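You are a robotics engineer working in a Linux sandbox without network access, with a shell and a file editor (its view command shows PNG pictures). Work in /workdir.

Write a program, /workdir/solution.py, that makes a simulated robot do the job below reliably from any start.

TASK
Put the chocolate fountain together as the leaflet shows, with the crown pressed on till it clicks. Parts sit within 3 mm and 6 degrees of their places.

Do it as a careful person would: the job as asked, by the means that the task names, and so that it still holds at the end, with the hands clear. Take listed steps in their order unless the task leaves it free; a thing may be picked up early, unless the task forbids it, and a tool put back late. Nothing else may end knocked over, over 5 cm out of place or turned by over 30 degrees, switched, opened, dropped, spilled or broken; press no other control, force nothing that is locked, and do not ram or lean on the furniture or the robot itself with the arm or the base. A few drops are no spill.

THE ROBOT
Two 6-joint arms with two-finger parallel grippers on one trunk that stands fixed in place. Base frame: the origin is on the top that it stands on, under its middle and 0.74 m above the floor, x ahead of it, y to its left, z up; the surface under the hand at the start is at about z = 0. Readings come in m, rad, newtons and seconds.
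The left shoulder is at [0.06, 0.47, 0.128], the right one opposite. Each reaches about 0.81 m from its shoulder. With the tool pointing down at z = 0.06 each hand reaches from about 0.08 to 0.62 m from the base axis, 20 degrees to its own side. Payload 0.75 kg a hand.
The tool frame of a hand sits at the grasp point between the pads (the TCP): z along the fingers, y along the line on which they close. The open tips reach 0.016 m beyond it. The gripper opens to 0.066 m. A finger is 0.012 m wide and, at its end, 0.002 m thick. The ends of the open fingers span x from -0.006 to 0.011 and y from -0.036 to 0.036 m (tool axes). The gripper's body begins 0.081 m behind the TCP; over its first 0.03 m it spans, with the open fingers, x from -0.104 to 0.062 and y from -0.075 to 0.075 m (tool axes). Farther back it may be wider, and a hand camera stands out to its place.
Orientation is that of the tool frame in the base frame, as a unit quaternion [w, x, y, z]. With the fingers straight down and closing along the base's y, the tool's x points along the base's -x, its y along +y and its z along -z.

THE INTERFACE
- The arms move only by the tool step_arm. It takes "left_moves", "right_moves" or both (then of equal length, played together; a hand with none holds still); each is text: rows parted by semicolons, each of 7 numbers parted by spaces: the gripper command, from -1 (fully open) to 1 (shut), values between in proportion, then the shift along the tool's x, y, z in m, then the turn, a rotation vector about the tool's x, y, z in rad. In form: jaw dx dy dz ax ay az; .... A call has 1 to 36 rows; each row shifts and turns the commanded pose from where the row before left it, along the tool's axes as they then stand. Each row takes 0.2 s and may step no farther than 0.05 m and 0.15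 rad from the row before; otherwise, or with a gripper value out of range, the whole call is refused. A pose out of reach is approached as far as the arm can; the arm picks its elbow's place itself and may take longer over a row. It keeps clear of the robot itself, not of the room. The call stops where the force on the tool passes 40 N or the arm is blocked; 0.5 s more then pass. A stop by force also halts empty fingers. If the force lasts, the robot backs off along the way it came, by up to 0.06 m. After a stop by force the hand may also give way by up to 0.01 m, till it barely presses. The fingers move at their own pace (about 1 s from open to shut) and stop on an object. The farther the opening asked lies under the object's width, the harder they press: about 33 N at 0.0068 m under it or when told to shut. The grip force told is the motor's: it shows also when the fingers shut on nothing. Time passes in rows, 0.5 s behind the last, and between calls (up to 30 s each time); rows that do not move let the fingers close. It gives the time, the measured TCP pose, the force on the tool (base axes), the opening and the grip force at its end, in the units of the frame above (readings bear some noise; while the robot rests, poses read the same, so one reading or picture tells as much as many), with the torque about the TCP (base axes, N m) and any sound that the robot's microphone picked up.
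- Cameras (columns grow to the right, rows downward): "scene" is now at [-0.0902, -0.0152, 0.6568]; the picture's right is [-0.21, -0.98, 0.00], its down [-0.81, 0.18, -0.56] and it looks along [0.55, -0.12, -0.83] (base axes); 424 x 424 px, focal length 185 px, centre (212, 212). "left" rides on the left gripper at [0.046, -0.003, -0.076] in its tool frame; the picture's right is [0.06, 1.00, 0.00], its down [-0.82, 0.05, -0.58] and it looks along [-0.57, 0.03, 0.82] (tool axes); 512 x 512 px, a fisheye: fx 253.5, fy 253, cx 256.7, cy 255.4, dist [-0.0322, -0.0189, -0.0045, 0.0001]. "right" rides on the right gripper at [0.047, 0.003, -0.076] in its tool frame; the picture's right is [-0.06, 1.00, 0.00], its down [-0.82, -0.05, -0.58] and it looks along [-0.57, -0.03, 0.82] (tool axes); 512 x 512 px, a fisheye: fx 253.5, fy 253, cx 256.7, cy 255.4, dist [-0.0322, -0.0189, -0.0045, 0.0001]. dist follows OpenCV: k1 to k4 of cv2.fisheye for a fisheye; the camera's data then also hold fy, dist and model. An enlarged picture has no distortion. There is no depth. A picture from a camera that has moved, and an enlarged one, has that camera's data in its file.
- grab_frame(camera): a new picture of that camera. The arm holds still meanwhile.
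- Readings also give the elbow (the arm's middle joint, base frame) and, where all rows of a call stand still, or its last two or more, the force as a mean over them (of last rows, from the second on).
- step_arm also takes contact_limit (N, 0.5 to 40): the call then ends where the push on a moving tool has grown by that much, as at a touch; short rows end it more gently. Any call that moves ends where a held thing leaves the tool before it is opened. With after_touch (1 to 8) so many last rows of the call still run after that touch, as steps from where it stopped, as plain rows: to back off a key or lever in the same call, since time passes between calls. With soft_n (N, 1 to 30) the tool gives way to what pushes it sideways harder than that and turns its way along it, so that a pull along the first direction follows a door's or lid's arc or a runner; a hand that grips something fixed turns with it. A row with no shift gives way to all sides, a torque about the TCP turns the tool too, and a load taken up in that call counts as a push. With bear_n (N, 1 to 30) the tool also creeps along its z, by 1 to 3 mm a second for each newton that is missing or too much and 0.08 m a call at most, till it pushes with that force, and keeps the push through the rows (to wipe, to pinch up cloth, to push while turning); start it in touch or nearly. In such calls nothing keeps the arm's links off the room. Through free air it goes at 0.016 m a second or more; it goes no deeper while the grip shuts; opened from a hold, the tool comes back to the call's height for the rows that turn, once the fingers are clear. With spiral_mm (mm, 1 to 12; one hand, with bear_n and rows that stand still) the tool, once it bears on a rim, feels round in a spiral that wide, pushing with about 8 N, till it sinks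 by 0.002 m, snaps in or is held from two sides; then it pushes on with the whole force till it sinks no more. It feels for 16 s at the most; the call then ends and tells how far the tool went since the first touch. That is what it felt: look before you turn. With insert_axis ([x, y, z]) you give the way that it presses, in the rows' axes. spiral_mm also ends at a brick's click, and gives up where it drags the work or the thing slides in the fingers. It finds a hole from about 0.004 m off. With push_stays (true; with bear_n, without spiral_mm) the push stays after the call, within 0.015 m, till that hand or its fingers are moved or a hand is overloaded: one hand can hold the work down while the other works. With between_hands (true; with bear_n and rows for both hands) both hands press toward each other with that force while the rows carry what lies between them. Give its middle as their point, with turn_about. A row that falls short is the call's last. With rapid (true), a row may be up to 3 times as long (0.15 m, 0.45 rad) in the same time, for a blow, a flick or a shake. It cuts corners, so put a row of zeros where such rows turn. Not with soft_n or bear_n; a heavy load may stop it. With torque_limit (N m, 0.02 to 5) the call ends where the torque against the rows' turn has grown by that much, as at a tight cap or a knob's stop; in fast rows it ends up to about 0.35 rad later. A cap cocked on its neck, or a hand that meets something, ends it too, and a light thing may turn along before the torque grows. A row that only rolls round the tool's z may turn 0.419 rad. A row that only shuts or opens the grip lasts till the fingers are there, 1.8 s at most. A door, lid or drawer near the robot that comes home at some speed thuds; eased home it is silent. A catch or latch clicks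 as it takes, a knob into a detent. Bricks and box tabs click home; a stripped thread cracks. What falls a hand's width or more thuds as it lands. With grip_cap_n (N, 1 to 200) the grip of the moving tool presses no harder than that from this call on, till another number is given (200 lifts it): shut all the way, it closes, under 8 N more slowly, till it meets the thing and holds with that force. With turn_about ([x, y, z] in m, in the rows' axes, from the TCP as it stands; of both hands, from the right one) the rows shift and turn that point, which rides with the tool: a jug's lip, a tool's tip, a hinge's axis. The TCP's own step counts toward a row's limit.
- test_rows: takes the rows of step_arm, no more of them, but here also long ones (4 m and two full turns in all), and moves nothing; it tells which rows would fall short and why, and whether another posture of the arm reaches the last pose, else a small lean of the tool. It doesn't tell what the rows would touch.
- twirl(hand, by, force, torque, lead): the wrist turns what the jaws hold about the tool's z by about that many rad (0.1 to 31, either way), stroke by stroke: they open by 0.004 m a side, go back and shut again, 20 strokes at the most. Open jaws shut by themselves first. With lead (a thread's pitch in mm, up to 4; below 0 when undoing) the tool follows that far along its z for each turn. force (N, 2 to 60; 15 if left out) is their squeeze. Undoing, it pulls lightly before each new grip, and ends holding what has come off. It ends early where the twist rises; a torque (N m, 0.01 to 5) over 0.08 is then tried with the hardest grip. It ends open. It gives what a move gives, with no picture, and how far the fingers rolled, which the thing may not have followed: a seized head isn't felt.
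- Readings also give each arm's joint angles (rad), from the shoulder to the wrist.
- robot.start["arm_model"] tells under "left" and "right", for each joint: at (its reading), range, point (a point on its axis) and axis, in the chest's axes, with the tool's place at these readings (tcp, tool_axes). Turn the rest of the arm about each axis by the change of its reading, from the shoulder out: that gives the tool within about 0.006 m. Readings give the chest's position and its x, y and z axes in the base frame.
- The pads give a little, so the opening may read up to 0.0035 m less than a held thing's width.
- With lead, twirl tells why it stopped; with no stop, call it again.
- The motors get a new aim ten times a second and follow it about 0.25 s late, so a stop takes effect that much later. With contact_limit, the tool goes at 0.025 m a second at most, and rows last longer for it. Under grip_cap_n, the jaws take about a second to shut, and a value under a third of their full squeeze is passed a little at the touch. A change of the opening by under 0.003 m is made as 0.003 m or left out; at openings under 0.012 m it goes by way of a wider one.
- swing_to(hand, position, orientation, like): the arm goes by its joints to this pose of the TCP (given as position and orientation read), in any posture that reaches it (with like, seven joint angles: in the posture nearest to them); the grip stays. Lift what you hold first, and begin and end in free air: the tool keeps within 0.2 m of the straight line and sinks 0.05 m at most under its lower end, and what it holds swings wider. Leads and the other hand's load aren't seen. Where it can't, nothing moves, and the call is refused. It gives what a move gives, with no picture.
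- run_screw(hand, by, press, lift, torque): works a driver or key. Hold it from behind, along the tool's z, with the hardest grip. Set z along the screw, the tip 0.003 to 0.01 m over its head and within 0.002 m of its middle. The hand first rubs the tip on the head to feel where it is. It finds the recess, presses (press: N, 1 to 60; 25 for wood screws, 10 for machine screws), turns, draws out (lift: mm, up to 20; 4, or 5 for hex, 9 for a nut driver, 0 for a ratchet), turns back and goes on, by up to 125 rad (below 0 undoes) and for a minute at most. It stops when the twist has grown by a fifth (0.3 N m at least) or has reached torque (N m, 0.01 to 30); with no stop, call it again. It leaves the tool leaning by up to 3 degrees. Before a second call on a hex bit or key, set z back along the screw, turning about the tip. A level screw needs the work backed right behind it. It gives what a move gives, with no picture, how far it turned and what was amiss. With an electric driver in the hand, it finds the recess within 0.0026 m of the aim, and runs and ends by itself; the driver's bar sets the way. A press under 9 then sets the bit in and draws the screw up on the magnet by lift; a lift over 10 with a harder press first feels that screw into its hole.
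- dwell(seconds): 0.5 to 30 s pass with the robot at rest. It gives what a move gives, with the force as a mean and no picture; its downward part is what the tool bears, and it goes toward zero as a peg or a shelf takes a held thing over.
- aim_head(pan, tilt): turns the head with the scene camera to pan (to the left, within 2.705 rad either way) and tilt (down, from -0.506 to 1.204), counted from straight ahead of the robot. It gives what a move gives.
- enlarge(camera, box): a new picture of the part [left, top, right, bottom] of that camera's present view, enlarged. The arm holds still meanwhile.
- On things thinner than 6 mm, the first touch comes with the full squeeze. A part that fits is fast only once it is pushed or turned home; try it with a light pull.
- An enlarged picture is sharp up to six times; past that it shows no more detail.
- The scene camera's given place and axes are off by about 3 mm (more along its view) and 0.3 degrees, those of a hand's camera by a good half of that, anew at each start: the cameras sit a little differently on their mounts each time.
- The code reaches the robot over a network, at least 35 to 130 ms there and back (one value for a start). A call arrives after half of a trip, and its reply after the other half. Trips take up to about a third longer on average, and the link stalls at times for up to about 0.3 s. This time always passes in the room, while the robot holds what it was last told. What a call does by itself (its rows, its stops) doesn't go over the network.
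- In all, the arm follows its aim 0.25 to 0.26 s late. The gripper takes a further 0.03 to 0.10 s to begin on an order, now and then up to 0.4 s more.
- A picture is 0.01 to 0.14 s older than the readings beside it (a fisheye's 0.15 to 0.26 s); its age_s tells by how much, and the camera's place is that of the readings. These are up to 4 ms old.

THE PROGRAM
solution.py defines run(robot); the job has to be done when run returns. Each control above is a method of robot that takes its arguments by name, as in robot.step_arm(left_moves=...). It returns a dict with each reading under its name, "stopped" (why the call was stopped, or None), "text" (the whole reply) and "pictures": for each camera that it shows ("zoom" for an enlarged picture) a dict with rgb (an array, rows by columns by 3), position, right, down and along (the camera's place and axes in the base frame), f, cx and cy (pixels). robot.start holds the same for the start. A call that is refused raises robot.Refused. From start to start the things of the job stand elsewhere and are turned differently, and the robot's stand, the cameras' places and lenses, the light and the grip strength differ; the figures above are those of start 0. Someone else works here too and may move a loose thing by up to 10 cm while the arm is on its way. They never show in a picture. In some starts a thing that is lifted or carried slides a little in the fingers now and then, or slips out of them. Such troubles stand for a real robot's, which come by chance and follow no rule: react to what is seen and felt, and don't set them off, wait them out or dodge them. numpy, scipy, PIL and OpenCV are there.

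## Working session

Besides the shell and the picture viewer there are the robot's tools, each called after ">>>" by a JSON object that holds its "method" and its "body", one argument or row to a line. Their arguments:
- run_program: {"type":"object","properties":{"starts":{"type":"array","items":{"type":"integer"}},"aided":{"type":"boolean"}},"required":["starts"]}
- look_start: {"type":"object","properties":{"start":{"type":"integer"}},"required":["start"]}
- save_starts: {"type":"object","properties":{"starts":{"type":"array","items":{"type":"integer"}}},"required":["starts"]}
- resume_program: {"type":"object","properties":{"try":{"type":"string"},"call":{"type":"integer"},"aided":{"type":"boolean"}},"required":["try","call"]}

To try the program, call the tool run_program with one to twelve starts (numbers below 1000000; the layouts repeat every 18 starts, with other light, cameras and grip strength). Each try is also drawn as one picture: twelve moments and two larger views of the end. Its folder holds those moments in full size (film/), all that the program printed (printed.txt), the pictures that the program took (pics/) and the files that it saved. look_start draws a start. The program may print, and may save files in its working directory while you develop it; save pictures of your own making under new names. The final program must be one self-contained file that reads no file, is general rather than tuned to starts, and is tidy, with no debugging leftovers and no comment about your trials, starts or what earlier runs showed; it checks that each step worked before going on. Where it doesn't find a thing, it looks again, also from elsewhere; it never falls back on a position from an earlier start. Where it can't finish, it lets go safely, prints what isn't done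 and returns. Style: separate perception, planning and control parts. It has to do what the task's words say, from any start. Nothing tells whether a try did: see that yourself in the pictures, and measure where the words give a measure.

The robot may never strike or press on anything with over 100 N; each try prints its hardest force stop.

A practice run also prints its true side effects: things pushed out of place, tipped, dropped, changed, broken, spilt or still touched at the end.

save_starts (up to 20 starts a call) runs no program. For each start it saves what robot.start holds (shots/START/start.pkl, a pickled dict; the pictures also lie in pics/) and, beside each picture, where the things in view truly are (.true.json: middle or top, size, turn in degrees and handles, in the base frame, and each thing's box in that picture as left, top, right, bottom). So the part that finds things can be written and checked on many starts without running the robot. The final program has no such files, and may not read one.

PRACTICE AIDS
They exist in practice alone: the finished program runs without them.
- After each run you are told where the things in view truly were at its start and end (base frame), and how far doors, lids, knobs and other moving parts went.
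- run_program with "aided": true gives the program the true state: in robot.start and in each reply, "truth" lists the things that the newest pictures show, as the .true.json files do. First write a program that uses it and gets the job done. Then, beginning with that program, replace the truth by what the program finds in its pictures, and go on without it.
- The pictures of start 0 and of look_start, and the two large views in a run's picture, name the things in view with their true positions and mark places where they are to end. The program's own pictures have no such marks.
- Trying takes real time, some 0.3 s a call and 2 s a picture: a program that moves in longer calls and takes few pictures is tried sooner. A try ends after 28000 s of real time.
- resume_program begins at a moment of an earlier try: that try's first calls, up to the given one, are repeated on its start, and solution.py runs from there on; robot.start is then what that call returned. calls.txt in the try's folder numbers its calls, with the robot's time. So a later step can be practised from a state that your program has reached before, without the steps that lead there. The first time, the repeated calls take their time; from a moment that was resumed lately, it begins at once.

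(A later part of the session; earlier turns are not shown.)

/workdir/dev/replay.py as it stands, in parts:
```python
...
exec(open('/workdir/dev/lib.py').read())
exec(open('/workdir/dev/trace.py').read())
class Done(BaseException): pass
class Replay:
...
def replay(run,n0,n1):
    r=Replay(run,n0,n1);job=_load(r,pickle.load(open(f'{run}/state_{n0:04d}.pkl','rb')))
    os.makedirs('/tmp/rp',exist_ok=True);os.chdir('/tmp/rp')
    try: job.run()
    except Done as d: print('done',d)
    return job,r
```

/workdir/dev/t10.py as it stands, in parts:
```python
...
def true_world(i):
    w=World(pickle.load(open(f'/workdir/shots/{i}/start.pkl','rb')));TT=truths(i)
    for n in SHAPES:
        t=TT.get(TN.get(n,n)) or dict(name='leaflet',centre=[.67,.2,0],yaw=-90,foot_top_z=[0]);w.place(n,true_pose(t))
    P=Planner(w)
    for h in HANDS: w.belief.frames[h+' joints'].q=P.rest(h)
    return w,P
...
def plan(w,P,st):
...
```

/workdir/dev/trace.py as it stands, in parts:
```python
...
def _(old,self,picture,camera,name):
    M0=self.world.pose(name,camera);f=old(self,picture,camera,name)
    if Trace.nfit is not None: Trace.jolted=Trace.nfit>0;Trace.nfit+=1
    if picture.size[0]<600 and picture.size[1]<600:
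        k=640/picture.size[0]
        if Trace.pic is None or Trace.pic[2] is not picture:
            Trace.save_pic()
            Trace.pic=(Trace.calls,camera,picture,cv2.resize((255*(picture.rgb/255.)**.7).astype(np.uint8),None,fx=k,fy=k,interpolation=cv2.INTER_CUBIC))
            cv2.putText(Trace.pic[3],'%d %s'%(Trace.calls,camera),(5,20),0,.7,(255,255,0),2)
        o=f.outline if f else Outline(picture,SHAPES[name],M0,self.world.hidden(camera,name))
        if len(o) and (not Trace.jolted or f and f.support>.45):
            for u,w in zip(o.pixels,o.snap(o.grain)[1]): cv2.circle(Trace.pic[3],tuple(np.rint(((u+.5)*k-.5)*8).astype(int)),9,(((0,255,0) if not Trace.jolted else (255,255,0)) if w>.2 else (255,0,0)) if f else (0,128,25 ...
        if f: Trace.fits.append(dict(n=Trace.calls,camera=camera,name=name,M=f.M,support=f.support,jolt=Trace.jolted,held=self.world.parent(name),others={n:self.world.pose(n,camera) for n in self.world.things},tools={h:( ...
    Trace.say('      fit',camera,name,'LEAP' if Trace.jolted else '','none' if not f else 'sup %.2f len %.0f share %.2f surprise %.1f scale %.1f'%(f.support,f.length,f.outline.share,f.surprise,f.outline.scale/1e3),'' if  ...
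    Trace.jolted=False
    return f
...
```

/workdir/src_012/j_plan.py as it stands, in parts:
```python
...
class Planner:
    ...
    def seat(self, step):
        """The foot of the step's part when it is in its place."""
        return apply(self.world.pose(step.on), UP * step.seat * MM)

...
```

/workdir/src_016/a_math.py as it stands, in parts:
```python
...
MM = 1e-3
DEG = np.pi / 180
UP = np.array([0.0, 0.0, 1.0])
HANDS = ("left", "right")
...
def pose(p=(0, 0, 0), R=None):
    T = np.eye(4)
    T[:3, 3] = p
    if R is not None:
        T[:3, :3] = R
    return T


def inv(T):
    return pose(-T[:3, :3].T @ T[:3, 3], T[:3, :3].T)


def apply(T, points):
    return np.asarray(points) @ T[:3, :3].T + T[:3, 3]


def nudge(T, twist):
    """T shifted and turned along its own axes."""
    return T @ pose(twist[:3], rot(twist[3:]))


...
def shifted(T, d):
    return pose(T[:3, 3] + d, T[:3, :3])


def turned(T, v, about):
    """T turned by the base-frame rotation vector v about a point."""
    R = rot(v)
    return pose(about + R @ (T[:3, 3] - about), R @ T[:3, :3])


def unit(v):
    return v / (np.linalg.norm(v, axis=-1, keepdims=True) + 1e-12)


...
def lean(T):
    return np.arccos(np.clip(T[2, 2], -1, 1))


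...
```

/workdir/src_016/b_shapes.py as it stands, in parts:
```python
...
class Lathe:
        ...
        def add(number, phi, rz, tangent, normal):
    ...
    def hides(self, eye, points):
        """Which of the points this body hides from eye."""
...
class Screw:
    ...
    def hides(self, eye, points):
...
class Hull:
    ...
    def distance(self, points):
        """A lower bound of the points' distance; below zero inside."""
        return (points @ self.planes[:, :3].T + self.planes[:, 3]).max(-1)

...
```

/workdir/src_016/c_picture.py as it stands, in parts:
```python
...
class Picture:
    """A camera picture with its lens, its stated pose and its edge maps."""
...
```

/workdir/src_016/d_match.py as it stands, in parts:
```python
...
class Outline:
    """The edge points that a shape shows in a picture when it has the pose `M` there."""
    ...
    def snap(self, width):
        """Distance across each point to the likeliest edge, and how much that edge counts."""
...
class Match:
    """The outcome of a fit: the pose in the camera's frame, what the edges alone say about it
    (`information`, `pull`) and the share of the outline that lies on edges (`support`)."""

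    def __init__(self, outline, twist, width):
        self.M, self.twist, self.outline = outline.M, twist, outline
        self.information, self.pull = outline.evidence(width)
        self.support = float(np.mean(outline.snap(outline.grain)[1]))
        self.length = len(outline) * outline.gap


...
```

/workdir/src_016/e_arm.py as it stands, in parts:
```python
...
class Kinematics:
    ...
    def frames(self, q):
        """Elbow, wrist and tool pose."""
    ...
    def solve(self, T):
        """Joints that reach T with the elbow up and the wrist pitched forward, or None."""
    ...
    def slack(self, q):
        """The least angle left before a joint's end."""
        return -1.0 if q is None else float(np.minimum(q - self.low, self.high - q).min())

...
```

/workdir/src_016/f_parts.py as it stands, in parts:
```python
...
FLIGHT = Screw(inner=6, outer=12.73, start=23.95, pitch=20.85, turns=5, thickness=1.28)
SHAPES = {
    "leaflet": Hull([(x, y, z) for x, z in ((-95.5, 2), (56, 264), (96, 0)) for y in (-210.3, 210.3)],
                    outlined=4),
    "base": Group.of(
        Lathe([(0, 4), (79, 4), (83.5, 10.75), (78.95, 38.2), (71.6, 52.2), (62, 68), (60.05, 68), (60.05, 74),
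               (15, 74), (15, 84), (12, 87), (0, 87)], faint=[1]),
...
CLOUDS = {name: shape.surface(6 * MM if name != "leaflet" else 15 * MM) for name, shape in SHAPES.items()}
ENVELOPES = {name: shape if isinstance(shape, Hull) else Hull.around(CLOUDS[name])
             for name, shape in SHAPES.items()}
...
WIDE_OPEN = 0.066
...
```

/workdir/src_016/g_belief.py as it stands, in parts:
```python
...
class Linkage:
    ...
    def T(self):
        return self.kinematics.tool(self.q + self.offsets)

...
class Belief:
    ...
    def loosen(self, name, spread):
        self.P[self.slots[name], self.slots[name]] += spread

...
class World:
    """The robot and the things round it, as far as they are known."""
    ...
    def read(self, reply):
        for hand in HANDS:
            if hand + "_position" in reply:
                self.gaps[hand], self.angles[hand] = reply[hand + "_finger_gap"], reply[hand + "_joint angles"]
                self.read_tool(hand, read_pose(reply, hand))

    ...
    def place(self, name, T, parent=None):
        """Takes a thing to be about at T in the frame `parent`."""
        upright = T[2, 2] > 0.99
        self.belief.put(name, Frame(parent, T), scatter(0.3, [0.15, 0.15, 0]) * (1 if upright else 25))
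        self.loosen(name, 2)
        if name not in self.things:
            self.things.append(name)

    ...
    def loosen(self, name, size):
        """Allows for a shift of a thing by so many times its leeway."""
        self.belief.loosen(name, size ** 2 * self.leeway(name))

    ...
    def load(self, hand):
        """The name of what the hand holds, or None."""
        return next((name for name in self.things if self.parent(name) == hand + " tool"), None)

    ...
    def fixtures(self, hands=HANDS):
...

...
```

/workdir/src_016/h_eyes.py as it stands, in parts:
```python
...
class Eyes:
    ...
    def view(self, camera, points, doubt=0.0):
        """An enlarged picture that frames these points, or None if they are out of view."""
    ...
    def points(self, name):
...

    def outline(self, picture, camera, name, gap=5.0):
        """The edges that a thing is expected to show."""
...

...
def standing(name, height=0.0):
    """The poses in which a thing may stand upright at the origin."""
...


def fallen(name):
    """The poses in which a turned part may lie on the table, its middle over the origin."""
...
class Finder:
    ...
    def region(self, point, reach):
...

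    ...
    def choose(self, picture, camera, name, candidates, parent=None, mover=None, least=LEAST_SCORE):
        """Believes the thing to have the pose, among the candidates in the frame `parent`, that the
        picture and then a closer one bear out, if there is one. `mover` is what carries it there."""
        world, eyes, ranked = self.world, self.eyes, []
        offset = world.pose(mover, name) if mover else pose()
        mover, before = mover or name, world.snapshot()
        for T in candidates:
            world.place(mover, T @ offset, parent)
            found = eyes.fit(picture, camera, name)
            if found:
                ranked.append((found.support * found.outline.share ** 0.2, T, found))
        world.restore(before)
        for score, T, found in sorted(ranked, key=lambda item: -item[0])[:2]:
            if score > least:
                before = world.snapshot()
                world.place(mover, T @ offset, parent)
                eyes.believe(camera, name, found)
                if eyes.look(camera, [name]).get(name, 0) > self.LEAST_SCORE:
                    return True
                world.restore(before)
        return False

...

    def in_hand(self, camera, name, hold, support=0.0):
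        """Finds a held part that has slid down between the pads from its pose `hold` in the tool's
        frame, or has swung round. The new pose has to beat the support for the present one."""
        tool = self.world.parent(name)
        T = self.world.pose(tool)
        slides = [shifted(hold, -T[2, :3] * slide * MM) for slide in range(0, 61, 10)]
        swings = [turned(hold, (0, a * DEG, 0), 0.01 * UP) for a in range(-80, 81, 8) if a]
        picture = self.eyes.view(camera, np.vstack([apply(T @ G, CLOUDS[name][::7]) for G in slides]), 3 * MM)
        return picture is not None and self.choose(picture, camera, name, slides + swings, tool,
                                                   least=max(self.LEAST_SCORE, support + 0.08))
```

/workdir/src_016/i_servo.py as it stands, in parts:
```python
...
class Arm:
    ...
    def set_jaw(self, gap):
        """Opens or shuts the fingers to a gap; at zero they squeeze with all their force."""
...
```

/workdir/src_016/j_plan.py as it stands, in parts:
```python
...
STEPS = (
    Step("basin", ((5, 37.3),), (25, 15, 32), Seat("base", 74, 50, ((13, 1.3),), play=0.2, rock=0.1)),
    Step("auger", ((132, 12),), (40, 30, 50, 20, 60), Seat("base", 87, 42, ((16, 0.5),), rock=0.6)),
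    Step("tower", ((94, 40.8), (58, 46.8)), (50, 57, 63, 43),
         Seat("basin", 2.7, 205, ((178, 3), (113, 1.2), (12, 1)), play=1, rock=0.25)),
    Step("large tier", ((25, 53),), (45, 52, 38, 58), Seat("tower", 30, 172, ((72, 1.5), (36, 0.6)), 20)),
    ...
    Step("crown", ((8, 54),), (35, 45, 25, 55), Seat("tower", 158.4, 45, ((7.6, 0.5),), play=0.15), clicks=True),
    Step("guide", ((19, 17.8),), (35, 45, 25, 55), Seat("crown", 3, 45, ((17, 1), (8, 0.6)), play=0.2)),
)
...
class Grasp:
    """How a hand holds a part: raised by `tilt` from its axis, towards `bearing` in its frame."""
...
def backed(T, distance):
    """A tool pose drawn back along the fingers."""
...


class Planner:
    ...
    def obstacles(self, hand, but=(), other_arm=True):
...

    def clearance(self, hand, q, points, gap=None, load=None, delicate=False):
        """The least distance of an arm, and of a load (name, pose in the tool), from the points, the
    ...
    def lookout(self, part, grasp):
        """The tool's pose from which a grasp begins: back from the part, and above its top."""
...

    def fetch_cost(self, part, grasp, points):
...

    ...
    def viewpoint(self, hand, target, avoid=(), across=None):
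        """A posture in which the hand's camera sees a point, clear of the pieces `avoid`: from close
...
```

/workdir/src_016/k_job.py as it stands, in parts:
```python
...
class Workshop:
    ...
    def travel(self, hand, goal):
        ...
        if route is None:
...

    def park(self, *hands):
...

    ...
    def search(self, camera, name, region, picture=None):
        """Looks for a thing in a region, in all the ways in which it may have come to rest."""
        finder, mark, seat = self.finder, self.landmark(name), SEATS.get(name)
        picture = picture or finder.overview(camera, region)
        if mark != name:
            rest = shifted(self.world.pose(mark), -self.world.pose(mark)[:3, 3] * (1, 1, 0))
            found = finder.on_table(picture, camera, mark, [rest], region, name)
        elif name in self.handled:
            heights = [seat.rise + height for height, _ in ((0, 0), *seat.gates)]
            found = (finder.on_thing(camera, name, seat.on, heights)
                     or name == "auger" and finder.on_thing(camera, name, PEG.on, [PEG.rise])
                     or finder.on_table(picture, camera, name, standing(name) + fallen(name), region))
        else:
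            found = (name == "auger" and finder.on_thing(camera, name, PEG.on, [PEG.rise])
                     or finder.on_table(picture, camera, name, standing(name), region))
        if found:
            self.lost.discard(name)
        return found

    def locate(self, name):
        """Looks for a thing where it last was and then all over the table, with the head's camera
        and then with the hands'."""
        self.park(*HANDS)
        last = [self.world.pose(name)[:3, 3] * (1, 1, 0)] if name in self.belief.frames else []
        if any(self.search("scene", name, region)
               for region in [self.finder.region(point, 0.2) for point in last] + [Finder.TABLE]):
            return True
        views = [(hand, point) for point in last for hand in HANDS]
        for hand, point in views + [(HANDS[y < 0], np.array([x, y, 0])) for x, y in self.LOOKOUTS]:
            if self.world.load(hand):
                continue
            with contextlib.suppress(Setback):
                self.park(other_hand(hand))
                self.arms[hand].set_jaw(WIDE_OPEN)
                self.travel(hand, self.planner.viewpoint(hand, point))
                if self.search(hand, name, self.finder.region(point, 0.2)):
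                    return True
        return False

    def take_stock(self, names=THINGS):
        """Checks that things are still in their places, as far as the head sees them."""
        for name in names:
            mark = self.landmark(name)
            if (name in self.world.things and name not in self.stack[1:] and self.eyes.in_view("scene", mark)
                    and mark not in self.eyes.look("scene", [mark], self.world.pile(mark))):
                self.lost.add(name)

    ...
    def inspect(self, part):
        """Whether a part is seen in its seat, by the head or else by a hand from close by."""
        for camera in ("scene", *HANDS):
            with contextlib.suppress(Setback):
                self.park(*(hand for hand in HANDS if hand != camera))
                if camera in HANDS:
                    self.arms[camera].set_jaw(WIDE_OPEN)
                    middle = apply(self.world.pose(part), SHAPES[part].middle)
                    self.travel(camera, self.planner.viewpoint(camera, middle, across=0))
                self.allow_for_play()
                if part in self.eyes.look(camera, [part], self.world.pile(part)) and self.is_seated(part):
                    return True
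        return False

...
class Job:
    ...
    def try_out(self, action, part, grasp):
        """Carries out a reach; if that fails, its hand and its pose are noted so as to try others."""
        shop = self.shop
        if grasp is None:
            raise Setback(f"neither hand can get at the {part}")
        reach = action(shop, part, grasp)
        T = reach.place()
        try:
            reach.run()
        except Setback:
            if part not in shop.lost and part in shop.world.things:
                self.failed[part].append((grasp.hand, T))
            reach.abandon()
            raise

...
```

```bash
cd /workdir/dev; cat > t13.py <<'E'
from t10 import *
def feasible(w,P,st,tilts):
    for h in (HANDS if w.pose(st.part)[1,3]>0 else HANDS[::-1]):
        pts=P.obstacles(h,[st.part],other_arm=False)
        for hold in st.holds:
            for tilt in tilts:
                for b in P.BEARINGS:
                    if P.fetch_cost(st.part,Grasp(h,*hold,tilt*DEG,b),pts)<np.inf: return h,tilt
    return None
def free(w,n,T):
    pts=apply(T,CLOUDS[n])
    return all(hull.distance(apply(inv(B),pts)).min()>0.008 for hull,B in [(ENVELOPES[o],w.pose(o)) for o in w.things if o!=n and not (n=='auger' and o=='block')]+w.fixtures()) and -0.1<T[0,3]<0.7
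if __name__=='__main__':
  rng=np.random.default_rng(int(sys.argv[1]));N=0
  for i in map(int,sys.argv[1:]):
    w,P=true_world(i)
    for st in STEPS:
        T0=w.pose(st.part);k=0
        for _ in range(40):
            a=rng.uniform(0,6.283);T=shifted(T0,rng.uniform(.05,.1)*np.array([np.cos(a),np.sin(a),0]))
            if not free(w,st.part,T): continue
            w.place(st.part,T);k+=1;N+=1
            if not feasible(w,P,st,st.tilts):
                print(i,st.part,T[:3,3].round(3),'r %.2f'%min(np.hypot(*(T[:2,3]-w.kinematics[h].shoulder[:2])) for h in HANDS),[(t,(feasible(w,P,st,[t]) or '-')[0]) for t in (0,10,20,30,70,80)],flush=True)
            if k==10: break
        w.place(st.part,pose(UP*st.seat.rise*MM),st.seat.on)
  print('N',N)
E
export OPENBLAS_NUM_THREADS=1; (timeout 560 python t13.py 0 1 2 3 4 5 6 7 8 > /tmp/a.txt 2>&1 &) ; timeout 560 python t13.py 9 10 11 12 13 14 15 16 17 > /tmp/b.txt 2>&1; sleep 10; cat /tmp/a.txt /tmp/b.txt | cut -c1-170
```

```text
0 crown [0.21 0.45 0.  ] r 0.15 [(0, '-'), (10, '-'), (20, '-'), (30, '-'), (70, '-'), (80, '-')]
0 crown [0.2  0.41 0.  ] r 0.15 [(0, '-'), (10, '-'), (20, '-'), (30, '-'), (70, '-'), (80, '-')]
8 crown [0.17 0.38 0.  ] r 0.14 [(0, '-'), (10, '-'), (20, '-'), (30, '-'), (70, '-'), (80, '-')]
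8 crown [0.14 0.34 0.  ] r 0.15 [(0, '-'), (10, '-'), (20, '-'), (30, '-'), (70, '-'), (80, '-')]
N 720
12 crown [0.22 0.48 0.  ] r 0.16 [(0, '-'), (10, '-'), (20, '-'), (30, 'left'), (70, '-'), (80, '-')]
12 crown [0.2  0.43 0.  ] r 0.15 [(0, '-'), (10, '-'), (20, '-'), (30, '-'), (70, '-'), (80, '-')]
14 crown [0.19 0.4  0.  ] r 0.15 [(0, '-'), (10, '-'), (20, '-'), (30, '-'), (70, '-'), (80, '-')]
14 crown [0.19 0.44 0.  ] r 0.14 [(0, '-'), (10, '-'), (20, '-'), (30, '-'), (70, '-'), (80, '-')]
16 crown [0.19 0.42 0.  ] r 0.14 [(0, '-'), (10, '-'), (20, '-'), (30, '-'), (70, '-'), (80, '-')]
16 crown [0.12 0.33 0.  ] r 0.15 [(0, '-'), (10, '-'), (20, '-'), (30, '-'), (70, '-'), (80, '-')]
N 720
```

```bash
cd /workdir/dev; cat > t14.py <<'E'
from t10 import *
w,P=true_world(0)
for st in STEPS[:6]: w.place(st.part,pose(UP*st.seat.rise*MM),st.seat.on)
for name,hold,p in(('crown',(8,54),(0.19,0.40,0)),('guide',(19,17.8),(0.183,.51,0))):
  w.place(name,pose(p));pts=P.obstacles('left',[name],other_arm=False);rows=[]
  for tilt in (0,10,20,30,40,50):
    for b in P.BEARINGS:
        g=Grasp('left',*hold,tilt*DEG,b);T=w.pose(name)@g.tool
        poses=[T,backed(T,.035),backed(T,.08),shifted(T,.04*UP),P.lookout(name,g)];qs=[w.solve('left',B) for B in poses]
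        if any(q is None for q in qs): continue
        sl=min(w.kinematics['left'].slack(q) for q in qs)/DEG;cl=[P.clearance('left',q,pts,g.opening,delicate=True)*1e3 for q in qs]
        if sl>0: rows.append((min(cl),sl,tilt,round(b/DEG),np.round(cl),np.round(qs[0]/DEG)))
  for r in sorted(rows,key=lambda r:-r[0])[:5]: print(name,'%.0f slack %.0f'%r[:2],*r[2:])
  w.place(name,pose((.6,0,0)))
E
OPENBLAS_NUM_THREADS=1 python t14.py
```

```text
crown -3 slack 1 50 130 [-3. 24. 41. 14. 41.] [ -40.   15.  132.    8.   83. -174.]
crown -3 slack 1 40 170 [-3. 19. 60. 16. 60.] [-20.   7. 136.  -6.  76. 174.]
crown -4 slack 2 30 170 [-4. 13. 50. 13. 50.] [-21.  -1. 142.  -6.  69. 173.]
crown -5 slack 2 50 180 [-5. 19. 43. 10. 43.] [-14.  15. 132. -10.  82. 173.]
crown -7 slack 2 40 130 [-7. 18. 60. 14. 60.] [ -39.    7.  137.    8.   76. -173.]
guide -15 slack 3 50 230 [-15.  10.  44.  -1.  44.] [ 36.  10. 136. -11.  83. 172.]
guide -15 slack 2 50 170 [-15.  12.  47.  -1.  47.] [   3.   11.  136.   10.   83. -173.]
guide -16 slack 1 50 220 [-16.  15.  52.   1.  52.] [ 30.  11. 135.  -8.  84. 174.]
guide -16 slack 4 40 170 [-16.  11.  40.   1.  40.] [   4.    2.  140.    9.   77. -171.]
guide -17 slack 4 50 160 [-17.   6.  40.  -2.  40.] [  -3.   10.  137.   13.   82. -171.]
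```

```bash
cd /workdir; python - <<'E'
def sub(f,a,b):
    s=open(f).read();assert s.count(a)==1,(f,a,s.count(a));open(f,'w').write(s.replace(a,b))
sub('src/d_match.py','''    (`information`, `pull`) and the share of the outline that lies on edges (`support`)."""

''','''    (`information`, `pull`), the share of the outline that lies on edges (`support`), and that share
    for the direction of edges that is borne out least (`weakest`)."""

    DIRECTIONS = np.array([(np.cos(a), np.sin(a)) for a in np.arange(12) * np.pi / 12])

''')
sub('src/d_match.py','''        self.support = float(np.mean(outline.snap(outline.grain)[1]))
''','''        worth, facing = outline.snap(outline.grain)[1], (outline.normals @ self.DIRECTIONS.T) ** 2
        self.support = worth.mean()
        self.weakest = (worth @ facing / (facing.sum(0) + 0.02 * len(worth))).min()
''')
sub('dev/trace.py',"'sup %.2f len %.0f share %.2f surprise %.1f scale %.1f'%(f.support,f.length,","'sup %.2f len %.0f weak %.2f share %.2f surprise %.1f scale %.1f'%(f.support,f.length,f.weakest,")
E
cat > dev/t15.py <<'E'
exec(open('/workdir/dev/replay.py').read())
# refit the logged fits and print support / weakest
import collections
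R=collections.defaultdict(list)
for run in sys.argv[1:]:
    r=Replay(run,1,1);fits=pickle.load(open(run+'/fits.pkl','rb'));w=World(pickle.load(open('/workdir/shots/0/start.pkl','rb')));cache={}
    tr=open(run+'/trace.txt').read()
    for f in fits:
        e=r.log[f['n']-1]
        if f['camera']!='scene' or 'zoom' not in e['cams'] or f['held'] is not None or f['support']<0.42: continue
        im=np.array(Image.open(r.pics[f['n'],'zoom']).convert('RGB'));P=Picture(dict(e['cams']['zoom'],rgb=im))
        shapes=[(SHAPES[o],inv(M)) for o,M in f['others'].items() if o!=f['name']]
        def hid(p):
            l=p-1.5*MM*unit(p);return np.any([s.hides(B[:3,3],apply(B,l)) for s,B in shapes]+[np.zeros(len(p),bool)],0)
        o=Outline(P,SHAPES[f['name']],f['M'],hid)
        if len(o)<12: continue
        m=Match(o,np.zeros(6),.8)
        if abs(m.support-f['support'])<0.05:
            R[f['name']].append((m.support,m.weakest,o.share,m.length))
            if m.weakest<0.3 and f['name']!='base': print(run[5:],f['n'],f['name'],np.round(R[f['name']][-1],2))
for k,v in R.items(): v=np.array(v);print(k,len(v),'sup',np.percentile(v[:,0],[0,5,50]),'weak',np.percentile(v[:,1],[0,5,50]),'ratio',np.percentile(v[:,1]/v[:,0],[0,5,50]))
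E
OPENBLAS_NUM_THREADS=1 timeout 560 python dev/t15.py runs/016_start7 runs/016_start15 runs/016_start0 runs/015_start1[0-7] runs/015_start2* | cut -c1-150
```

```text
016_start7 510 small tier [   0.6     0.04    1.   2065.  ]
016_start7 515 small tier [   0.6     0.04    1.   2065.  ]
016_start7 523 small tier [   0.59    0.03    1.   2065.  ]
016_start7 531 small tier [   0.6     0.03    1.   2065.  ]
016_start7 539 small tier [   0.59    0.03    1.   2065.  ]
016_start15 610 crown [  0.54   0.     0.46 180.  ]
016_start15 620 crown [  0.67   0.01   0.42 165.  ]
base 448 sup [0.42 0.49 0.7 ] weak [0.23 0.34 0.63] ratio [0.4  0.65 0.9 ]
basin 27 sup [0.77 0.77 0.82] weak [0.71 0.71 0.78] ratio [0.92 0.92 0.95]
leaflet 101 sup [0.73 0.78 0.83] weak [0.7  0.73 0.77] ratio [0.91 0.92 0.94]
large tier 69 sup [0.55 0.65 0.73] weak [0.46 0.6  0.67] ratio [0.83 0.9  0.92]
middle tier 67 sup [0.56 0.57 0.63] weak [0.49 0.49 0.56] ratio [0.84 0.86 0.89]
small tier 78 sup [0.55 0.55 0.6 ] weak [0.03 0.04 0.5 ] ratio [0.05 0.07 0.86]
block 146 sup [0.41 0.48 0.55] weak [0.35 0.42 0.48] ratio [0.72 0.79 0.87]
tower 79 sup [0.55 0.6  0.67] weak [0.52 0.54 0.62] ratio [0.87 0.89 0.93]
crown 81 sup [0.54 0.67 0.74] weak [0.   0.6  0.69] ratio [0.   0.88 0.92]
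guide 112 sup [0.55 0.55 0.72] weak [0.49 0.49 0.65] ratio [0.85 0.86 0.91]
```

```bash
cd /workdir; cat src/b_shapes.py | sed -n 1,245p
```

```text
# ======================================================================================
# Shapes
# ======================================================================================

def along_line(line, spacing):
    """Evenly spaced points of a polyline, and its direction at each."""
    run = np.r_[0, np.cumsum(np.linalg.norm(np.diff(line, axis=0), axis=1))]
    count = max(1, int(round(run[-1] / spacing)))
    at = (np.arange(count) + 0.5) / count * run[-1]
    piece = np.searchsorted(run, at) - 1
    tangents = unit(line[piece + 1] - line[piece])
    return line[piece] + tangents * (at - run[piece])[:, None], tangents


def convex_profile(points):
    """Radii and heights, counter-clockwise, of the convex turned body that holds the points."""
    radii, heights = np.hypot(points[:, 0], points[:, 1]), points[:, 2]
    profile = np.c_[np.r_[radii, 0, 0], np.r_[heights, heights.min(), heights.max()]].round(4)
    return profile[ConvexHull(profile).vertices]


class Lathe:
    """A turned body, from its closed profile (radius, height in mm, counter-clockwise).

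    `faint` lists the profile's corners that give no dependable edge."""

    def __init__(self, profile, faint=()):
        self.a = np.array(profile, float) * MM
        self.b = np.roll(self.a, -1, 0)
        d = self.b - self.a
        self.length = np.linalg.norm(d, axis=1)
        self.normal = np.c_[d[:, 1], -d[:, 0]] / self.length[:, None]
        self.faint = set(faint)
        self.radius, self.height = self.a.max(0)
        self.middle = UP * self.height / 2

    def edges(self, eye, spacing):
        """Points, tangents and curve numbers of the edges seen from eye."""
        far, towards = np.hypot(eye[0], eye[1]) + 1e-9, np.arctan2(eye[1], eye[0])
        found = []

        def add(number, phi, rz, tangent, normal):
            c, s = np.cos(phi), np.sin(phi)
            rz = np.broadcast_to(rz, (len(phi), 2))
            tr, tphi, tz = tangent
            found.append(np.c_[rz[:, 0] * c, rz[:, 0] * s, rz[:, 1],
                               tr * c - tphi * s, tr * s + tphi * c, np.full(len(phi), tz),
                               normal[0] * c, normal[0] * s, np.full(len(phi), normal[1]),
                               np.full(len(phi), number)])

        for i, (r, z) in enumerate(self.a):
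            before, after = self.normal[i - 1], self.normal[i]
            if r > 0 and i not in self.faint:
                count = max(12, int(2 * np.pi * r / spacing))
                phi = np.arange(count) * 2 * np.pi / count
                facing = [n[0] * (far * np.cos(phi - towards) - r) + n[1] * (eye[2] - z) > 0
                          for n in (before, after)]
                convex = before[0] * after[1] - before[1] * after[0] > 0
                keep = (facing[0] ^ facing[1]) & convex
                if before @ after < np.cos(40 * DEG):
                    keep |= facing[0] & facing[1]
                add(3 * i, phi[keep], (r, z), (0, 1, 0), unit(before + after))
            if after[0] > 0.05 and not {i, (i + 1) % len(self.a)} <= self.faint:
                limb = (after[0] * r - after[1] * (eye[2] - z)) / (after[0] * far)
                count = int(round(self.length[i] / spacing))
                if abs(limb) < 1 and count:
                    along = (np.arange(count)[:, None] + 0.5) / count
                    for k, side in ((1, 1), (2, -1)):
                        add(3 * i + k, np.full(count, towards + side * np.arccos(limb)),
                            self.a[i] + along * (self.b[i] - self.a[i]),
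                            (-after[1], 0, after[0]), after)
        rows = np.vstack(found)
        rows = rows[~self.hides(eye, rows[:, :3] + 0.25 * MM * rows[:, 6:9])]
        return rows[:, :3], rows[:, 3:6], rows[:, 9].astype(int)

    def hides(self, eye, points):
        """Which of the points this body hides from eye."""
        d = eye - points
        miss = np.linalg.norm(np.cross(self.middle - points, unit(d)), axis=1)
        near = miss < np.hypot(self.radius, self.height / 2)
        (x, y, z), (dx, dy, dz) = points[near].T[:, :, None], d[near].T[:, :, None]
        nr, nz = self.normal.T
        rest = (self.normal * self.a).sum(1) - nz * z
        A = nr ** 2 * (dx * dx + dy * dy) - (nz * dz) ** 2
        B = nr ** 2 * (x * dx + y * dy) + rest * nz * dz
        C = nr ** 2 * (x * x + y * y) - rest ** 2
        root = np.sqrt(np.maximum(B * B - A * C, 0))
        A = np.where(np.abs(A) < 1e-18, 1e-18, A)
        hidden = np.zeros(len(points), bool)
        for t in ((-B + root) / A, (-B - root) / A):
            r, h = np.hypot(x + t * dx, y + t * dy) - self.a[:, 0], z + t * dz - self.a[:, 1]
            along = h * nr - r * nz
            hidden[near] |= ((t > 0) & (t < 1) & (np.abs(r * nr + h * nz) < 1e-6)
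                             & (along >= 0) & (along <= self.length)).any(1)
        return hidden

    def surface(self, spacing):
        rings = np.vstack([self.a, along_line(np.vstack([self.a, self.a[:1]]), spacing)[0]])
        return np.array([(r * np.cos(phi), r * np.sin(phi), z) for r, z in rings for phi in
                         np.linspace(0, 2 * np.pi, int(2 * np.pi * r / spacing) + 3)[1:]])


class Screw:
    """A thin right-handed flight (mm) that rises from the height `start` on the x axis."""

    def __init__(self, inner, outer, start, pitch, turns, thickness):
        self.inner, self.outer, self.start = inner * MM, outer * MM, start * MM
        self.rise, self.sweep = pitch * MM / (2 * np.pi), turns * 2 * np.pi
        self.thickness = thickness * MM
        phi = np.linspace(0, self.sweep, int(48 * turns))
        rim = np.c_[self.outer * np.cos(phi), self.outer * np.sin(phi), self.start + self.rise * phi]
        root = rim * (inner / outer, inner / outer, 1)
        self.lines = [rim, np.array([root[0], rim[0]]), np.array([root[-1], rim[-1]])]
        self.middle = UP * rim[:, 2].mean()

    def edges(self, eye, spacing):
        found = []
        for k, (line, side) in enumerate(itertools.product(self.lines, (1, -1))):
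            points, tangents = along_line(line + side * UP * self.thickness / 2, spacing)
            outward = unit(points * (1, 1, 0))
            face = side * (UP - np.cross(UP, outward) * self.rise / self.outer)
            facing = [((eye - points) * n).sum(1) > 0 for n in (outward, face)]
            keep = (facing[0] | facing[1]) & ~self.hides(eye, points + MM * unit(eye - points))
            found.append((points[keep], tangents[keep], np.full(keep.sum(), k)))
        return tuple(np.concatenate(column) for column in zip(*found))

    def hides(self, eye, points):
        d = unit(eye - points)
        flat = (d[:, :2] ** 2).sum(1) + 1e-9
        nearest = -(points[:, :2] * d[:, :2]).sum(1) / flat
        half = nearest ** 2 - ((points[:, :2] ** 2).sum(1) - self.outer ** 2) / flat
        half = np.sqrt(np.maximum(half, 0))
        steps = np.maximum(nearest[:, None] + half[:, None] * np.linspace(-1, 1, 13), 0)
        x, y, z = np.moveaxis(points[:, None] + steps[..., None] * d[:, None], -1, 0)
        height = (z - self.start) / self.rise
        level = np.floor((height - np.unwrap(np.arctan2(y, x))) / (2 * np.pi))
        within = (height[:, 1:] > 0) & (height[:, 1:] < self.sweep)
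        return ((np.diff(level) != 0) & within).any(1)

    def surface(self, spacing):
        return along_line(self.lines[0], spacing)[0]


class Hull:
    """A convex body, from its corners in mm; edges show between the first `outlined` of them."""

    def __init__(self, corners, outlined=None):
        self.corners = np.array(corners, float) * MM
        hull = ConvexHull(self.corners)
        self.faces = self.corners[hull.simplices]
        self.planes = np.unique(np.round(hull.equations, 7), axis=0)
        self.middle = (self.corners.min(0) + self.corners.max(0)) / 2
        self.reach = np.linalg.norm(self.corners - self.middle, axis=1).max()
        self.creases = []
        for i, others in enumerate(hull.neighbors):
            for k in others[others > i]:
                ends = np.intersect1d(hull.simplices[i], hull.simplices[k])
                normals = hull.equations[[i, k], :3]
                if normals[0] @ normals[1] < 0.999 and ends.max() < (outlined or len(corners)):
                    self.creases.append((self.corners[ends], normals))

    @classmethod
    def box(cls, x, y, z):
        return cls(list(itertools.product(x, y, z)))

    @classmethod
    def column(cls, radius, low, high):
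        return cls([(radius * np.cos(a), radius * np.sin(a), z)
                    for a in np.arange(10) * np.pi / 5 for z in (low, high)])

    @classmethod
    def around(cls, points):
        """A simple hull round an upright turned body's points."""
        return cls([(1.03 * r * np.cos(a), 1.03 * r * np.sin(a), z)
                    for r, z in convex_profile(points) / MM for a in np.arange(12) * np.pi / 6])

    def cloud(self):
        return self.surface(15 * MM)

    def distance(self, points):
        """A lower bound of the points' distance; below zero inside."""
        return (points @ self.planes[:, :3].T + self.planes[:, 3]).max(-1)

    def edges(self, eye, spacing):
        found = [(np.zeros((0, 3)), np.zeros((0, 3)), np.zeros(0, int))]
        for k, (ends, normals) in enumerate(self.creases):
            if (normals @ (eye - ends[0]) > 0).any():
                points, tangents = along_line(ends, spacing)
                found.append((points, tangents, np.full(len(points), k)))
        return tuple(np.concatenate(column) for column in zip(*found))

    def hides(self, eye, points, margin=0.0):
        start = points @ self.planes[:, :3].T + self.planes[:, 3] - margin
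        rate = (eye - points) @ self.planes[:, :3].T + 1e-12
        t = -start / rate
        enter = np.where(rate < 0, t, 0).max(1)
        leave = np.where(rate > 0, t, 1).min(1)
        return np.maximum(enter, 0) < np.minimum(leave, 1)

    def surface(self, spacing):
        points = []
        for face in self.faces:
            n = int(np.linalg.norm(face - np.roll(face, 1, 0), axis=1).max() / spacing) + 1
            points.append(np.array([(i, k, n - i - k) for i in range(n + 1)
                                    for k in range(n + 1 - i)]) @ face / n)
        points = np.vstack([self.corners] + points)
        return points[np.unique(np.rint(points / (0.7 * spacing)), axis=0, return_index=True)[1]]


class Group:
    """Several shapes, each with its pose in the group, that hide one another."""

    def __init__(self, members):
        self.members = [(shape, T, inv(T)) for shape, T in members]
        self.middle = np.mean([apply(T, shape.middle) for shape, T in members], 0)

    @classmethod
    def of(cls, *shapes):
        return cls([(shape, pose()) for shape in shapes])

    def edges(self, eye, spacing):
        found, first = [], 0
        for k, (shape, T, back) in enumerate(self.members):
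            points, tangents, curves = shape.edges(apply(back, eye), spacing)
            points = apply(T, points)
            keep = ~self.hides(eye, points + 0.5 * MM * unit(eye - points), but=k)
            found.append((points[keep], tangents[keep] @ T[:3, :3].T, curves[keep] + first))
            first += 100 * (1 + curves.max(initial=0) // 100)
        return tuple(np.concatenate(column) for column in zip(*found))

    def hides(self, eye, points, but=None):
        hidden = np.zeros(len(points), bool)
        for k, (shape, _, back) in enumerate(self.members):
            if k != but:
                hidden |= shape.hides(apply(back, eye), apply(back, points))
        return hidden

    def surface(self, spacing):
        return np.vstack([apply(T, shape.surface(spacing)) for shape, T, _ in self.members])
```

```bash
cd /workdir; python - <<'E'
def sub(f,a,b):
    s=open(f).read();assert s.count(a)==1,(f,a,s.count(a));open(f,'w').write(s.replace(a,b))
sub('src/h_eyes.py','''            if found:
                ranked.append''','''            if found and found.weakest > 0.2:
                ranked.append''')
sub('src/h_eyes.py','''    def in_hand(self, camera''','''    def unscrew(self, camera):
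        """Finds how the auger is turned. Its flight fits as well when it is screwed along its axis,
        so that only its ends tell."""
        frame, screw = self.world.belief.frames["auger"], np.array([0, 0, FLIGHT.rise, 0, 0, 1]) * DEG
        picture = self.eyes.view(camera, self.eyes.points("auger"), 5 * MM)
        if picture is not None:
            self.choose(picture, camera, "auger", [nudge(frame.T, a * screw) for a in range(-240, 241, 12)],
                        frame.parent)
        self.world.belief.loosen("auger", 15 ** 2 * np.outer(screw, screw))

    def in_hand(self, camera''')
sub('src/k_job.py','''standing(name) + fallen(name), region))
''','''standing(name) + fallen(name), region))
            if found and name == "auger":
                finder.unscrew(camera)
''')
s=open('src/k_job.py').read()
a=s.index('    def locate(self, name):');b=s.index('    def take_stock(')
s=s[:a]+'''    def face(self, camera, point, across=None):
        """Gets a camera a clear view of a point."""
        self.park(*(hand for hand in HANDS if hand != camera))
        if camera in HANDS:
            self.arms[camera].set_jaw(WIDE_OPEN)
            self.travel(camera, self.planner.viewpoint(camera, point, across=across))

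    def locate(self, name):
        """Looks for a thing round where it last was and then all over the table, each time with the
        head's camera and then with those of the free hands."""
        views = [("scene", np.zeros(3), 1.0)] + [(HANDS[y < 0], np.array([x, y, 0]), 0.2) for x, y in self.LOOKOUTS]
        if name in self.belief.frames:
            last = self.world.pose(name)[:3, 3] * (1, 1, 0)
            views[:0] = [(camera, last, 0.2) for camera in ("scene", *HANDS[::1 if last[1] > 0 else -1])]
        for camera, point, reach in views:
            if not self.world.load(camera):
                with contextlib.suppress(Setback):
                    self.face(camera, point)
                    if self.search(camera, name, self.finder.region(point, reach)):
                        return True
        return False

'''+s[b:]
open('src/k_job.py','w').write(s)
sub('src/k_job.py','''                self.park(*(hand for hand in HANDS if hand != camera))
                if camera in HANDS:
                    self.arms[camera].set_jaw(WIDE_OPEN)
                    middle = apply(self.world.pose(part), SHAPES[part].middle)
                    self.travel(camera, self.planner.viewpoint(camera, middle, across=0))
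''','''                self.face(camera, apply(self.world.pose(part), SHAPES[part].middle), across=0)
''')
sub('src/k_job.py','''        if grasp is None:
''','''        if grasp is None:
            shop.lost.add(part)
''')
sub('src/j_plan.py','(40, 30, 50, 20, 60)','(40, 30, 50, 20, 60, 75)')
sub('src/j_plan.py','(50, 57, 63, 43)','(50, 57, 63, 43, 75)')
sub('src/j_plan.py','((19, 17.8),), (35, 45, 25, 55)','((19, 17.8),), (35, 45, 25, 55, 72, 85)')
E
cat > dev/t16.py <<'E'
from t10 import *
rng=np.random.default_rng(0)
for i in map(int,sys.argv[1:]):
  for part in ('auger','tower','guide'):
   for rep in range(3):
    w,P=true_world(i)
    for st in STEPS:
        if st.part==part: break
        w.place(st.part,pose(UP*st.seat.rise*MM),st.seat.on)
    rests=[T for T in fallen(part) if 60*DEG<lean(T)<130*DEG];p0=w.pose(part)[:3,3]*(1,1,0)
    for _ in range(200):
        T=shifted(rests[rng.integers(len(rests))],p0+np.r_[rng.uniform(-.12,.12,2),0]);pts=apply(T,CLOUDS[part])
        if all(hull.distance(apply(inv(B),pts)).min()>0.004 for hull,B in [(ENVELOPES[o],w.pose(o)) for o in w.things if o!=part]+w.fixtures()): break
    w.place(part,T);print(i,T[:3,3].round(2),'axis',T[:3,2].round(1),end='');plan(w,P,st)
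E
cd dev; export OPENBLAS_NUM_THREADS=1; (timeout 500 python t16.py 0 2 4 > /tmp/a.txt 2>&1 &) ; timeout 500 python t16.py 7 9 15 > /tmp/b.txt 2>&1; sleep 15; cat /tmp/a.txt /tmp/b.txt | cut -c1-175
```

```text
0 [ 0.46 -0.12  0.01] axis [-1.  -0.3  0. ]   auger NONE
0 [ 0.31 -0.17  0.01] axis [0.8 0.6 0. ]   auger NONE
0 [ 0.39 -0.24  0.01] axis [0. 1. 0.]   auger NONE
0 [ 0.56 -0.27  0.03] axis [ 0.5 -0.9 -0.1]   tower       right tips 58 tilt 50 cost 0.9 1.1 pick [54. 47. 86.] fit [127.  63.  29.] routes 1 2 1 1 far 0.23 rise 28 across 130
0 [ 0.43 -0.44  0.03] axis [ 0.5  0.9 -0.1]   tower       right tips 94 tilt 57 cost 0.2 1.6 pick [ 74. -27.  94.] fit [90. 54. 92.] routes 1 2 1 1 far 0.23 rise 28 across 95 
0 [ 0.5  -0.36  0.03] axis [-0.8  0.6 -0.1]   tower       right tips 58 tilt 50 cost 1.2 1.1 pick [132. -88.  37.] fit [127.  63.  29.] routes 2 2 1 1 far 0.23 rise 28 across 
0 [0.35 0.37 0.01] axis [0.8 0.3 0.4]   guide       left  tips 19 tilt 35 cost 0.0 2.1 pick [105. -18.  78.] fit [ 54. -15.  70.] routes 1 2 2 1 far 0.19 rise 18 across 113 t 
0 [0.47 0.47 0.02] axis [-0.9 -0.2 -0.3]   guide left NO YAW; spare None
0 [0.37 0.4  0.01] axis [ 0.2 -0.9  0.4]   guide       left  tips 19 tilt 35 cost 0.1 2.1 pick [113.  27.  68.] fit [ 54. -15.  70.] routes 1 2 2 1 far 0.19 rise 18 across 113
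2 [ 0.57 -0.24  0.01] axis [0.1 1.  0. ]   auger NONE
2 [ 0.31 -0.23  0.01] axis [0.6 0.8 0. ]   auger NONE
2 [ 0.41 -0.31  0.01] axis [-0.2  1.   0. ]   auger       right tips 132 tilt 60 cost 0.7 0.8 pick [ 75. -22.  87.] fit [113.  65.  36.] routes 1 3 1 1 far 0.23 rise 18 across
2 [ 0.35 -0.32  0.03] axis [-0.5 -0.9 -0.1]   tower       right tips 94 tilt 50 cost 0.9 1.2 pick [151.  62.  54.] fit [115. -42.  26.] routes 1 2 1 2 far 0.23 rise 28 across 
2 [ 0.53 -0.31  0.03] axis [-1.   0.  -0.1]   tower       right tips 94 tilt 50 cost 1.2 1.2 pick [134. -85.  34.] fit [115. -42.  26.] routes 1 2 1 2 far 0.23 rise 28 across 
2 [ 0.51 -0.24  0.03] axis [-0.7 -0.7 -0.1]   tower       right tips 94 tilt 50 cost 1.2 1.2 pick [133.  87.  32.] fit [115. -42.  26.] routes 1 3 1 2 far 0.23 rise 28 across 
2 [0.28 0.58 0.01] axis [0.8 0.3 0.4]   guide       left  tips 19 tilt 35 cost 0.0 1.7 pick [114.   2.  78.] fit [ 78. -16.  63.] routes 1 2 2 1 far 0.19 rise 18 across 120 t 
2 [0.36 0.47 0.01] axis [ 0.4 -0.8  0.4]   guide       left  tips 19 tilt 35 cost 0.1 1.7 pick [114.  25.  70.] fit [ 78. -16.  63.] routes 1 2 2 1 far 0.19 rise 18 across 120
2 [0.27 0.48 0.02] axis [-0.6 -0.7 -0.3]   guide NONE
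4 [ 0.61 -0.07  0.01] axis [ 0.7 -0.7  0. ]   auger NONE
4 [0.49 0.03 0.01] axis [-0.3  0.9  0. ]   auger       left  tips 132 tilt 50 cost 2.8 0.5 pick [112. -64.  28.] fit [106. -49.  51.] routes 1 3 1 1 far 0.23 rise 18 across 12
4 [0.61 0.14 0.01] axis [ 0.4 -0.9  0. ]   auger NONE
4 [ 0.56 -0.13  0.03] axis [-1.   0.2 -0.1]   tower       right tips 94 tilt 57 cost 0.6 1.2 pick [ 99. -51.  37.] fit [84. 55. 33.] routes 1 2 2 1 far 0.23 rise 28 across 101
4 [ 0.42 -0.23  0.03] axis [ 0.6  0.8 -0.1]   tower right NO YAW; spare Seat(on=None, rise=0, clear=45, gates=(), mouth=0.0, play=0.35, rock=0.4, spot=(np.float64(0.3200000000
4 [ 0.54 -0.17  0.03] axis [-1.   0.  -0.1]   tower       right tips 94 tilt 57 cost 0.7 1.2 pick [110. -54.  36.] fit [84. 55. 33.] routes 1 2 2 1 far 0.23 rise 28 across 101
4 [0.3  0.61 0.02] axis [-0.4  0.9 -0.3]   guide left NO YAW; spare None
4 [0.33 0.47 0.01] axis [-0.4 -0.8  0.4]   guide       left  tips 19 tilt 35 cost 0.4 1.6 pick [148.  46.  42.] fit [93. -4. 56.] routes 1 2 1 1 far 0.19 rise 18 across 112 t 
4 [0.42 0.46 0.01] axis [-0.8 -0.3  0.4]   guide       left  tips 19 tilt 35 cost 0.8 1.6 pick [140.  49.  30.] fit [93. -4. 56.] routes 1 2 1 1 far 0.19 rise 18 across 112 t 
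7 [ 0.44 -0.43  0.01] axis [-0.8  0.6  0. ]   auger       right tips 132 tilt 50 cost 1.4 0.5 pick [136. -54.  53.] fit [109.  46.  45.] routes 2 3 1 1 far 0.23 rise 18 across
7 [ 0.39 -0.17  0.01] axis [-1.  -0.3  0. ]   auger       right tips 132 tilt 50 cost 2.9 0.5 pick [144. -76.  34.] fit [109.  46.  45.] routes 2 2 1 1 far 0.23 rise 18 across
7 [ 0.4  -0.17  0.01] axis [-0.8 -0.6  0. ]   auger       right tips 132 tilt 75 cost 1.5 1.6 pick [136. -23.  33.] fit [120.  90.  59.] routes 1 3 1 1 far 0.23 rise 18 across
7 [ 0.27 -0.56  0.03] axis [ 1.   0.2 -0.1]   tower       right tips 94 tilt 50 cost 0.0 1.2 pick [ 93. -11.  97.] fit [119.  48.  29.] routes 1 2 1 1 far 0.23 rise 28 across 
7 [ 0.43 -0.38  0.03] axis [ 0.1 -1.  -0.1]   tower       right tips 94 tilt 50 cost 0.3 1.2 pick [103.  40.  77.] fit [119.  48.  29.] routes 1 2 1 1 far 0.23 rise 28 across 
7 [ 0.42 -0.6   0.03] axis [-0.7  0.7 -0.1]   tower       right tips 94 tilt 57 cost 0.8 1.6 pick [146. -63.  42.] fit [87. 55. 89.] routes 1 2 1 1 far 0.23 rise 28 across 96 
7 [0.28 0.27 0.02] axis [-0.4 -0.9 -0.3]   guide left NO YAW; spare None
7 [0.36 0.34 0.02] axis [-0.6  0.7 -0.3]   guide left NO YAW; spare None
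7 [0.3  0.46 0.01] axis [-0.2 -0.9  0.4]   guide       left  tips 19 tilt 45 cost 0.2 2.2 pick [145.  29.  47.] fit [ 63. -18.  54.] routes 1 2 1 1 far 0.19 rise 18 across 111
9 [ 0.47 -0.33  0.01] axis [0.1 1.  0. ]   auger       right tips 132 tilt 75 cost 0.3 1.8 pick [ 61. -11.  85.] fit [121.  97.  47.] routes 1 2 1 1 far 0.23 rise 18 across 12
9 [ 0.22 -0.31  0.01] axis [0.6 0.8 0. ]   auger NONE
9 [ 0.51 -0.15  0.01] axis [-0.3 -0.9  0. ]   auger       right tips 132 tilt 60 cost 1.3 0.9 pick [113.  42.  38.] fit [111.  66.  42.] routes 2 3 1 1 far 0.23 rise 18 across
9 [ 0.29 -0.25  0.03] axis [ 0.5 -0.9 -0.1]   tower       right tips 94 tilt 63 cost 0.3 1.7 pick [116.  27.  72.] fit [89. 64. 83.] routes 1 2 1 1 far 0.23 rise 28 across 96 
9 [ 0.25 -0.19  0.03] axis [-0.2 -1.  -0.1]   tower       right tips 94 tilt 57 cost 1.7 1.6 pick [149.  57.  53.] fit [96. 61. 71.] routes 1 3 1 1 far 0.23 rise 28 across 91 
9 [ 0.21 -0.14  0.03] axis [ 0.4 -0.9 -0.1]   tower       right tips 94 tilt 50 cost 0.7 1.1 pick [142.  68.  50.] fit [114. -48.  31.] routes 1 3 1 2 far 0.23 rise 28 across 
9 [0.4  0.5  0.02] axis [ 0.7 -0.6 -0.3]   guide NONE
9 [0.27 0.48 0.01] axis [-0.8  0.3  0.4]   guide left NO YAW; spare None
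9 [0.41 0.37 0.01] axis [ 0.8 -0.3  0.4]   guide       left  tips 19 tilt 55 cost 0.1 3.0 pick [99. 16. 70.] fit [ 94. -16.  29.] routes 1 2 1 1 far 0.19 rise 18 across 110 t 
15 [ 0.46 -0.04  0.01] axis [-0.9  0.3  0. ]   auger NONE
15 [ 0.67 -0.14  0.01] axis [-0.8 -0.6  0. ]   auger NONE
15 [ 0.5  -0.2   0.01] axis [1.  0.3 0. ]   auger NONE
15 [ 0.52 -0.39  0.03] axis [-0.5  0.9 -0.1]   tower       right tips 94 tilt 50 cost 0.4 1.5 pick [ 97. -47.  71.] fit [84. 11. 26.] routes 1 2 2 1 far 0.23 rise 28 across 95
15 [ 0.56 -0.41  0.03] axis [-0.1  1.  -0.1]   tower       right tips 94 tilt 57 cost 0.3 1.3 pick [ 67. -38.  81.] fit [85. 57. 34.] routes 1 2 2 1 far 0.23 rise 28 across 10
15 [ 0.36 -0.4   0.03] axis [ 0.1  1.  -0.1]   tower       right tips 94 tilt 50 cost 0.1 1.5 pick [ 93. -27.  91.] fit [84. 11. 26.] routes 1 2 2 1 far 0.23 rise 28 across 95
15 [0.51 0.4  0.02] axis [-0.8 -0.4 -0.3]   guide left NO YAW; spare None
15 [0.48 0.25 0.02] axis [ 0.5  0.8 -0.3]   guide NONE
15 [0.49 0.39 0.01] axis [0.4 0.8 0.4]   guide       left  tips 19 tilt 55 cost 0.7 3.0 pick [113. -50.  40.] fit [121.  -1.  27.] routes 1 2 1 1 far 0.19 rise 18 across 105 t
```

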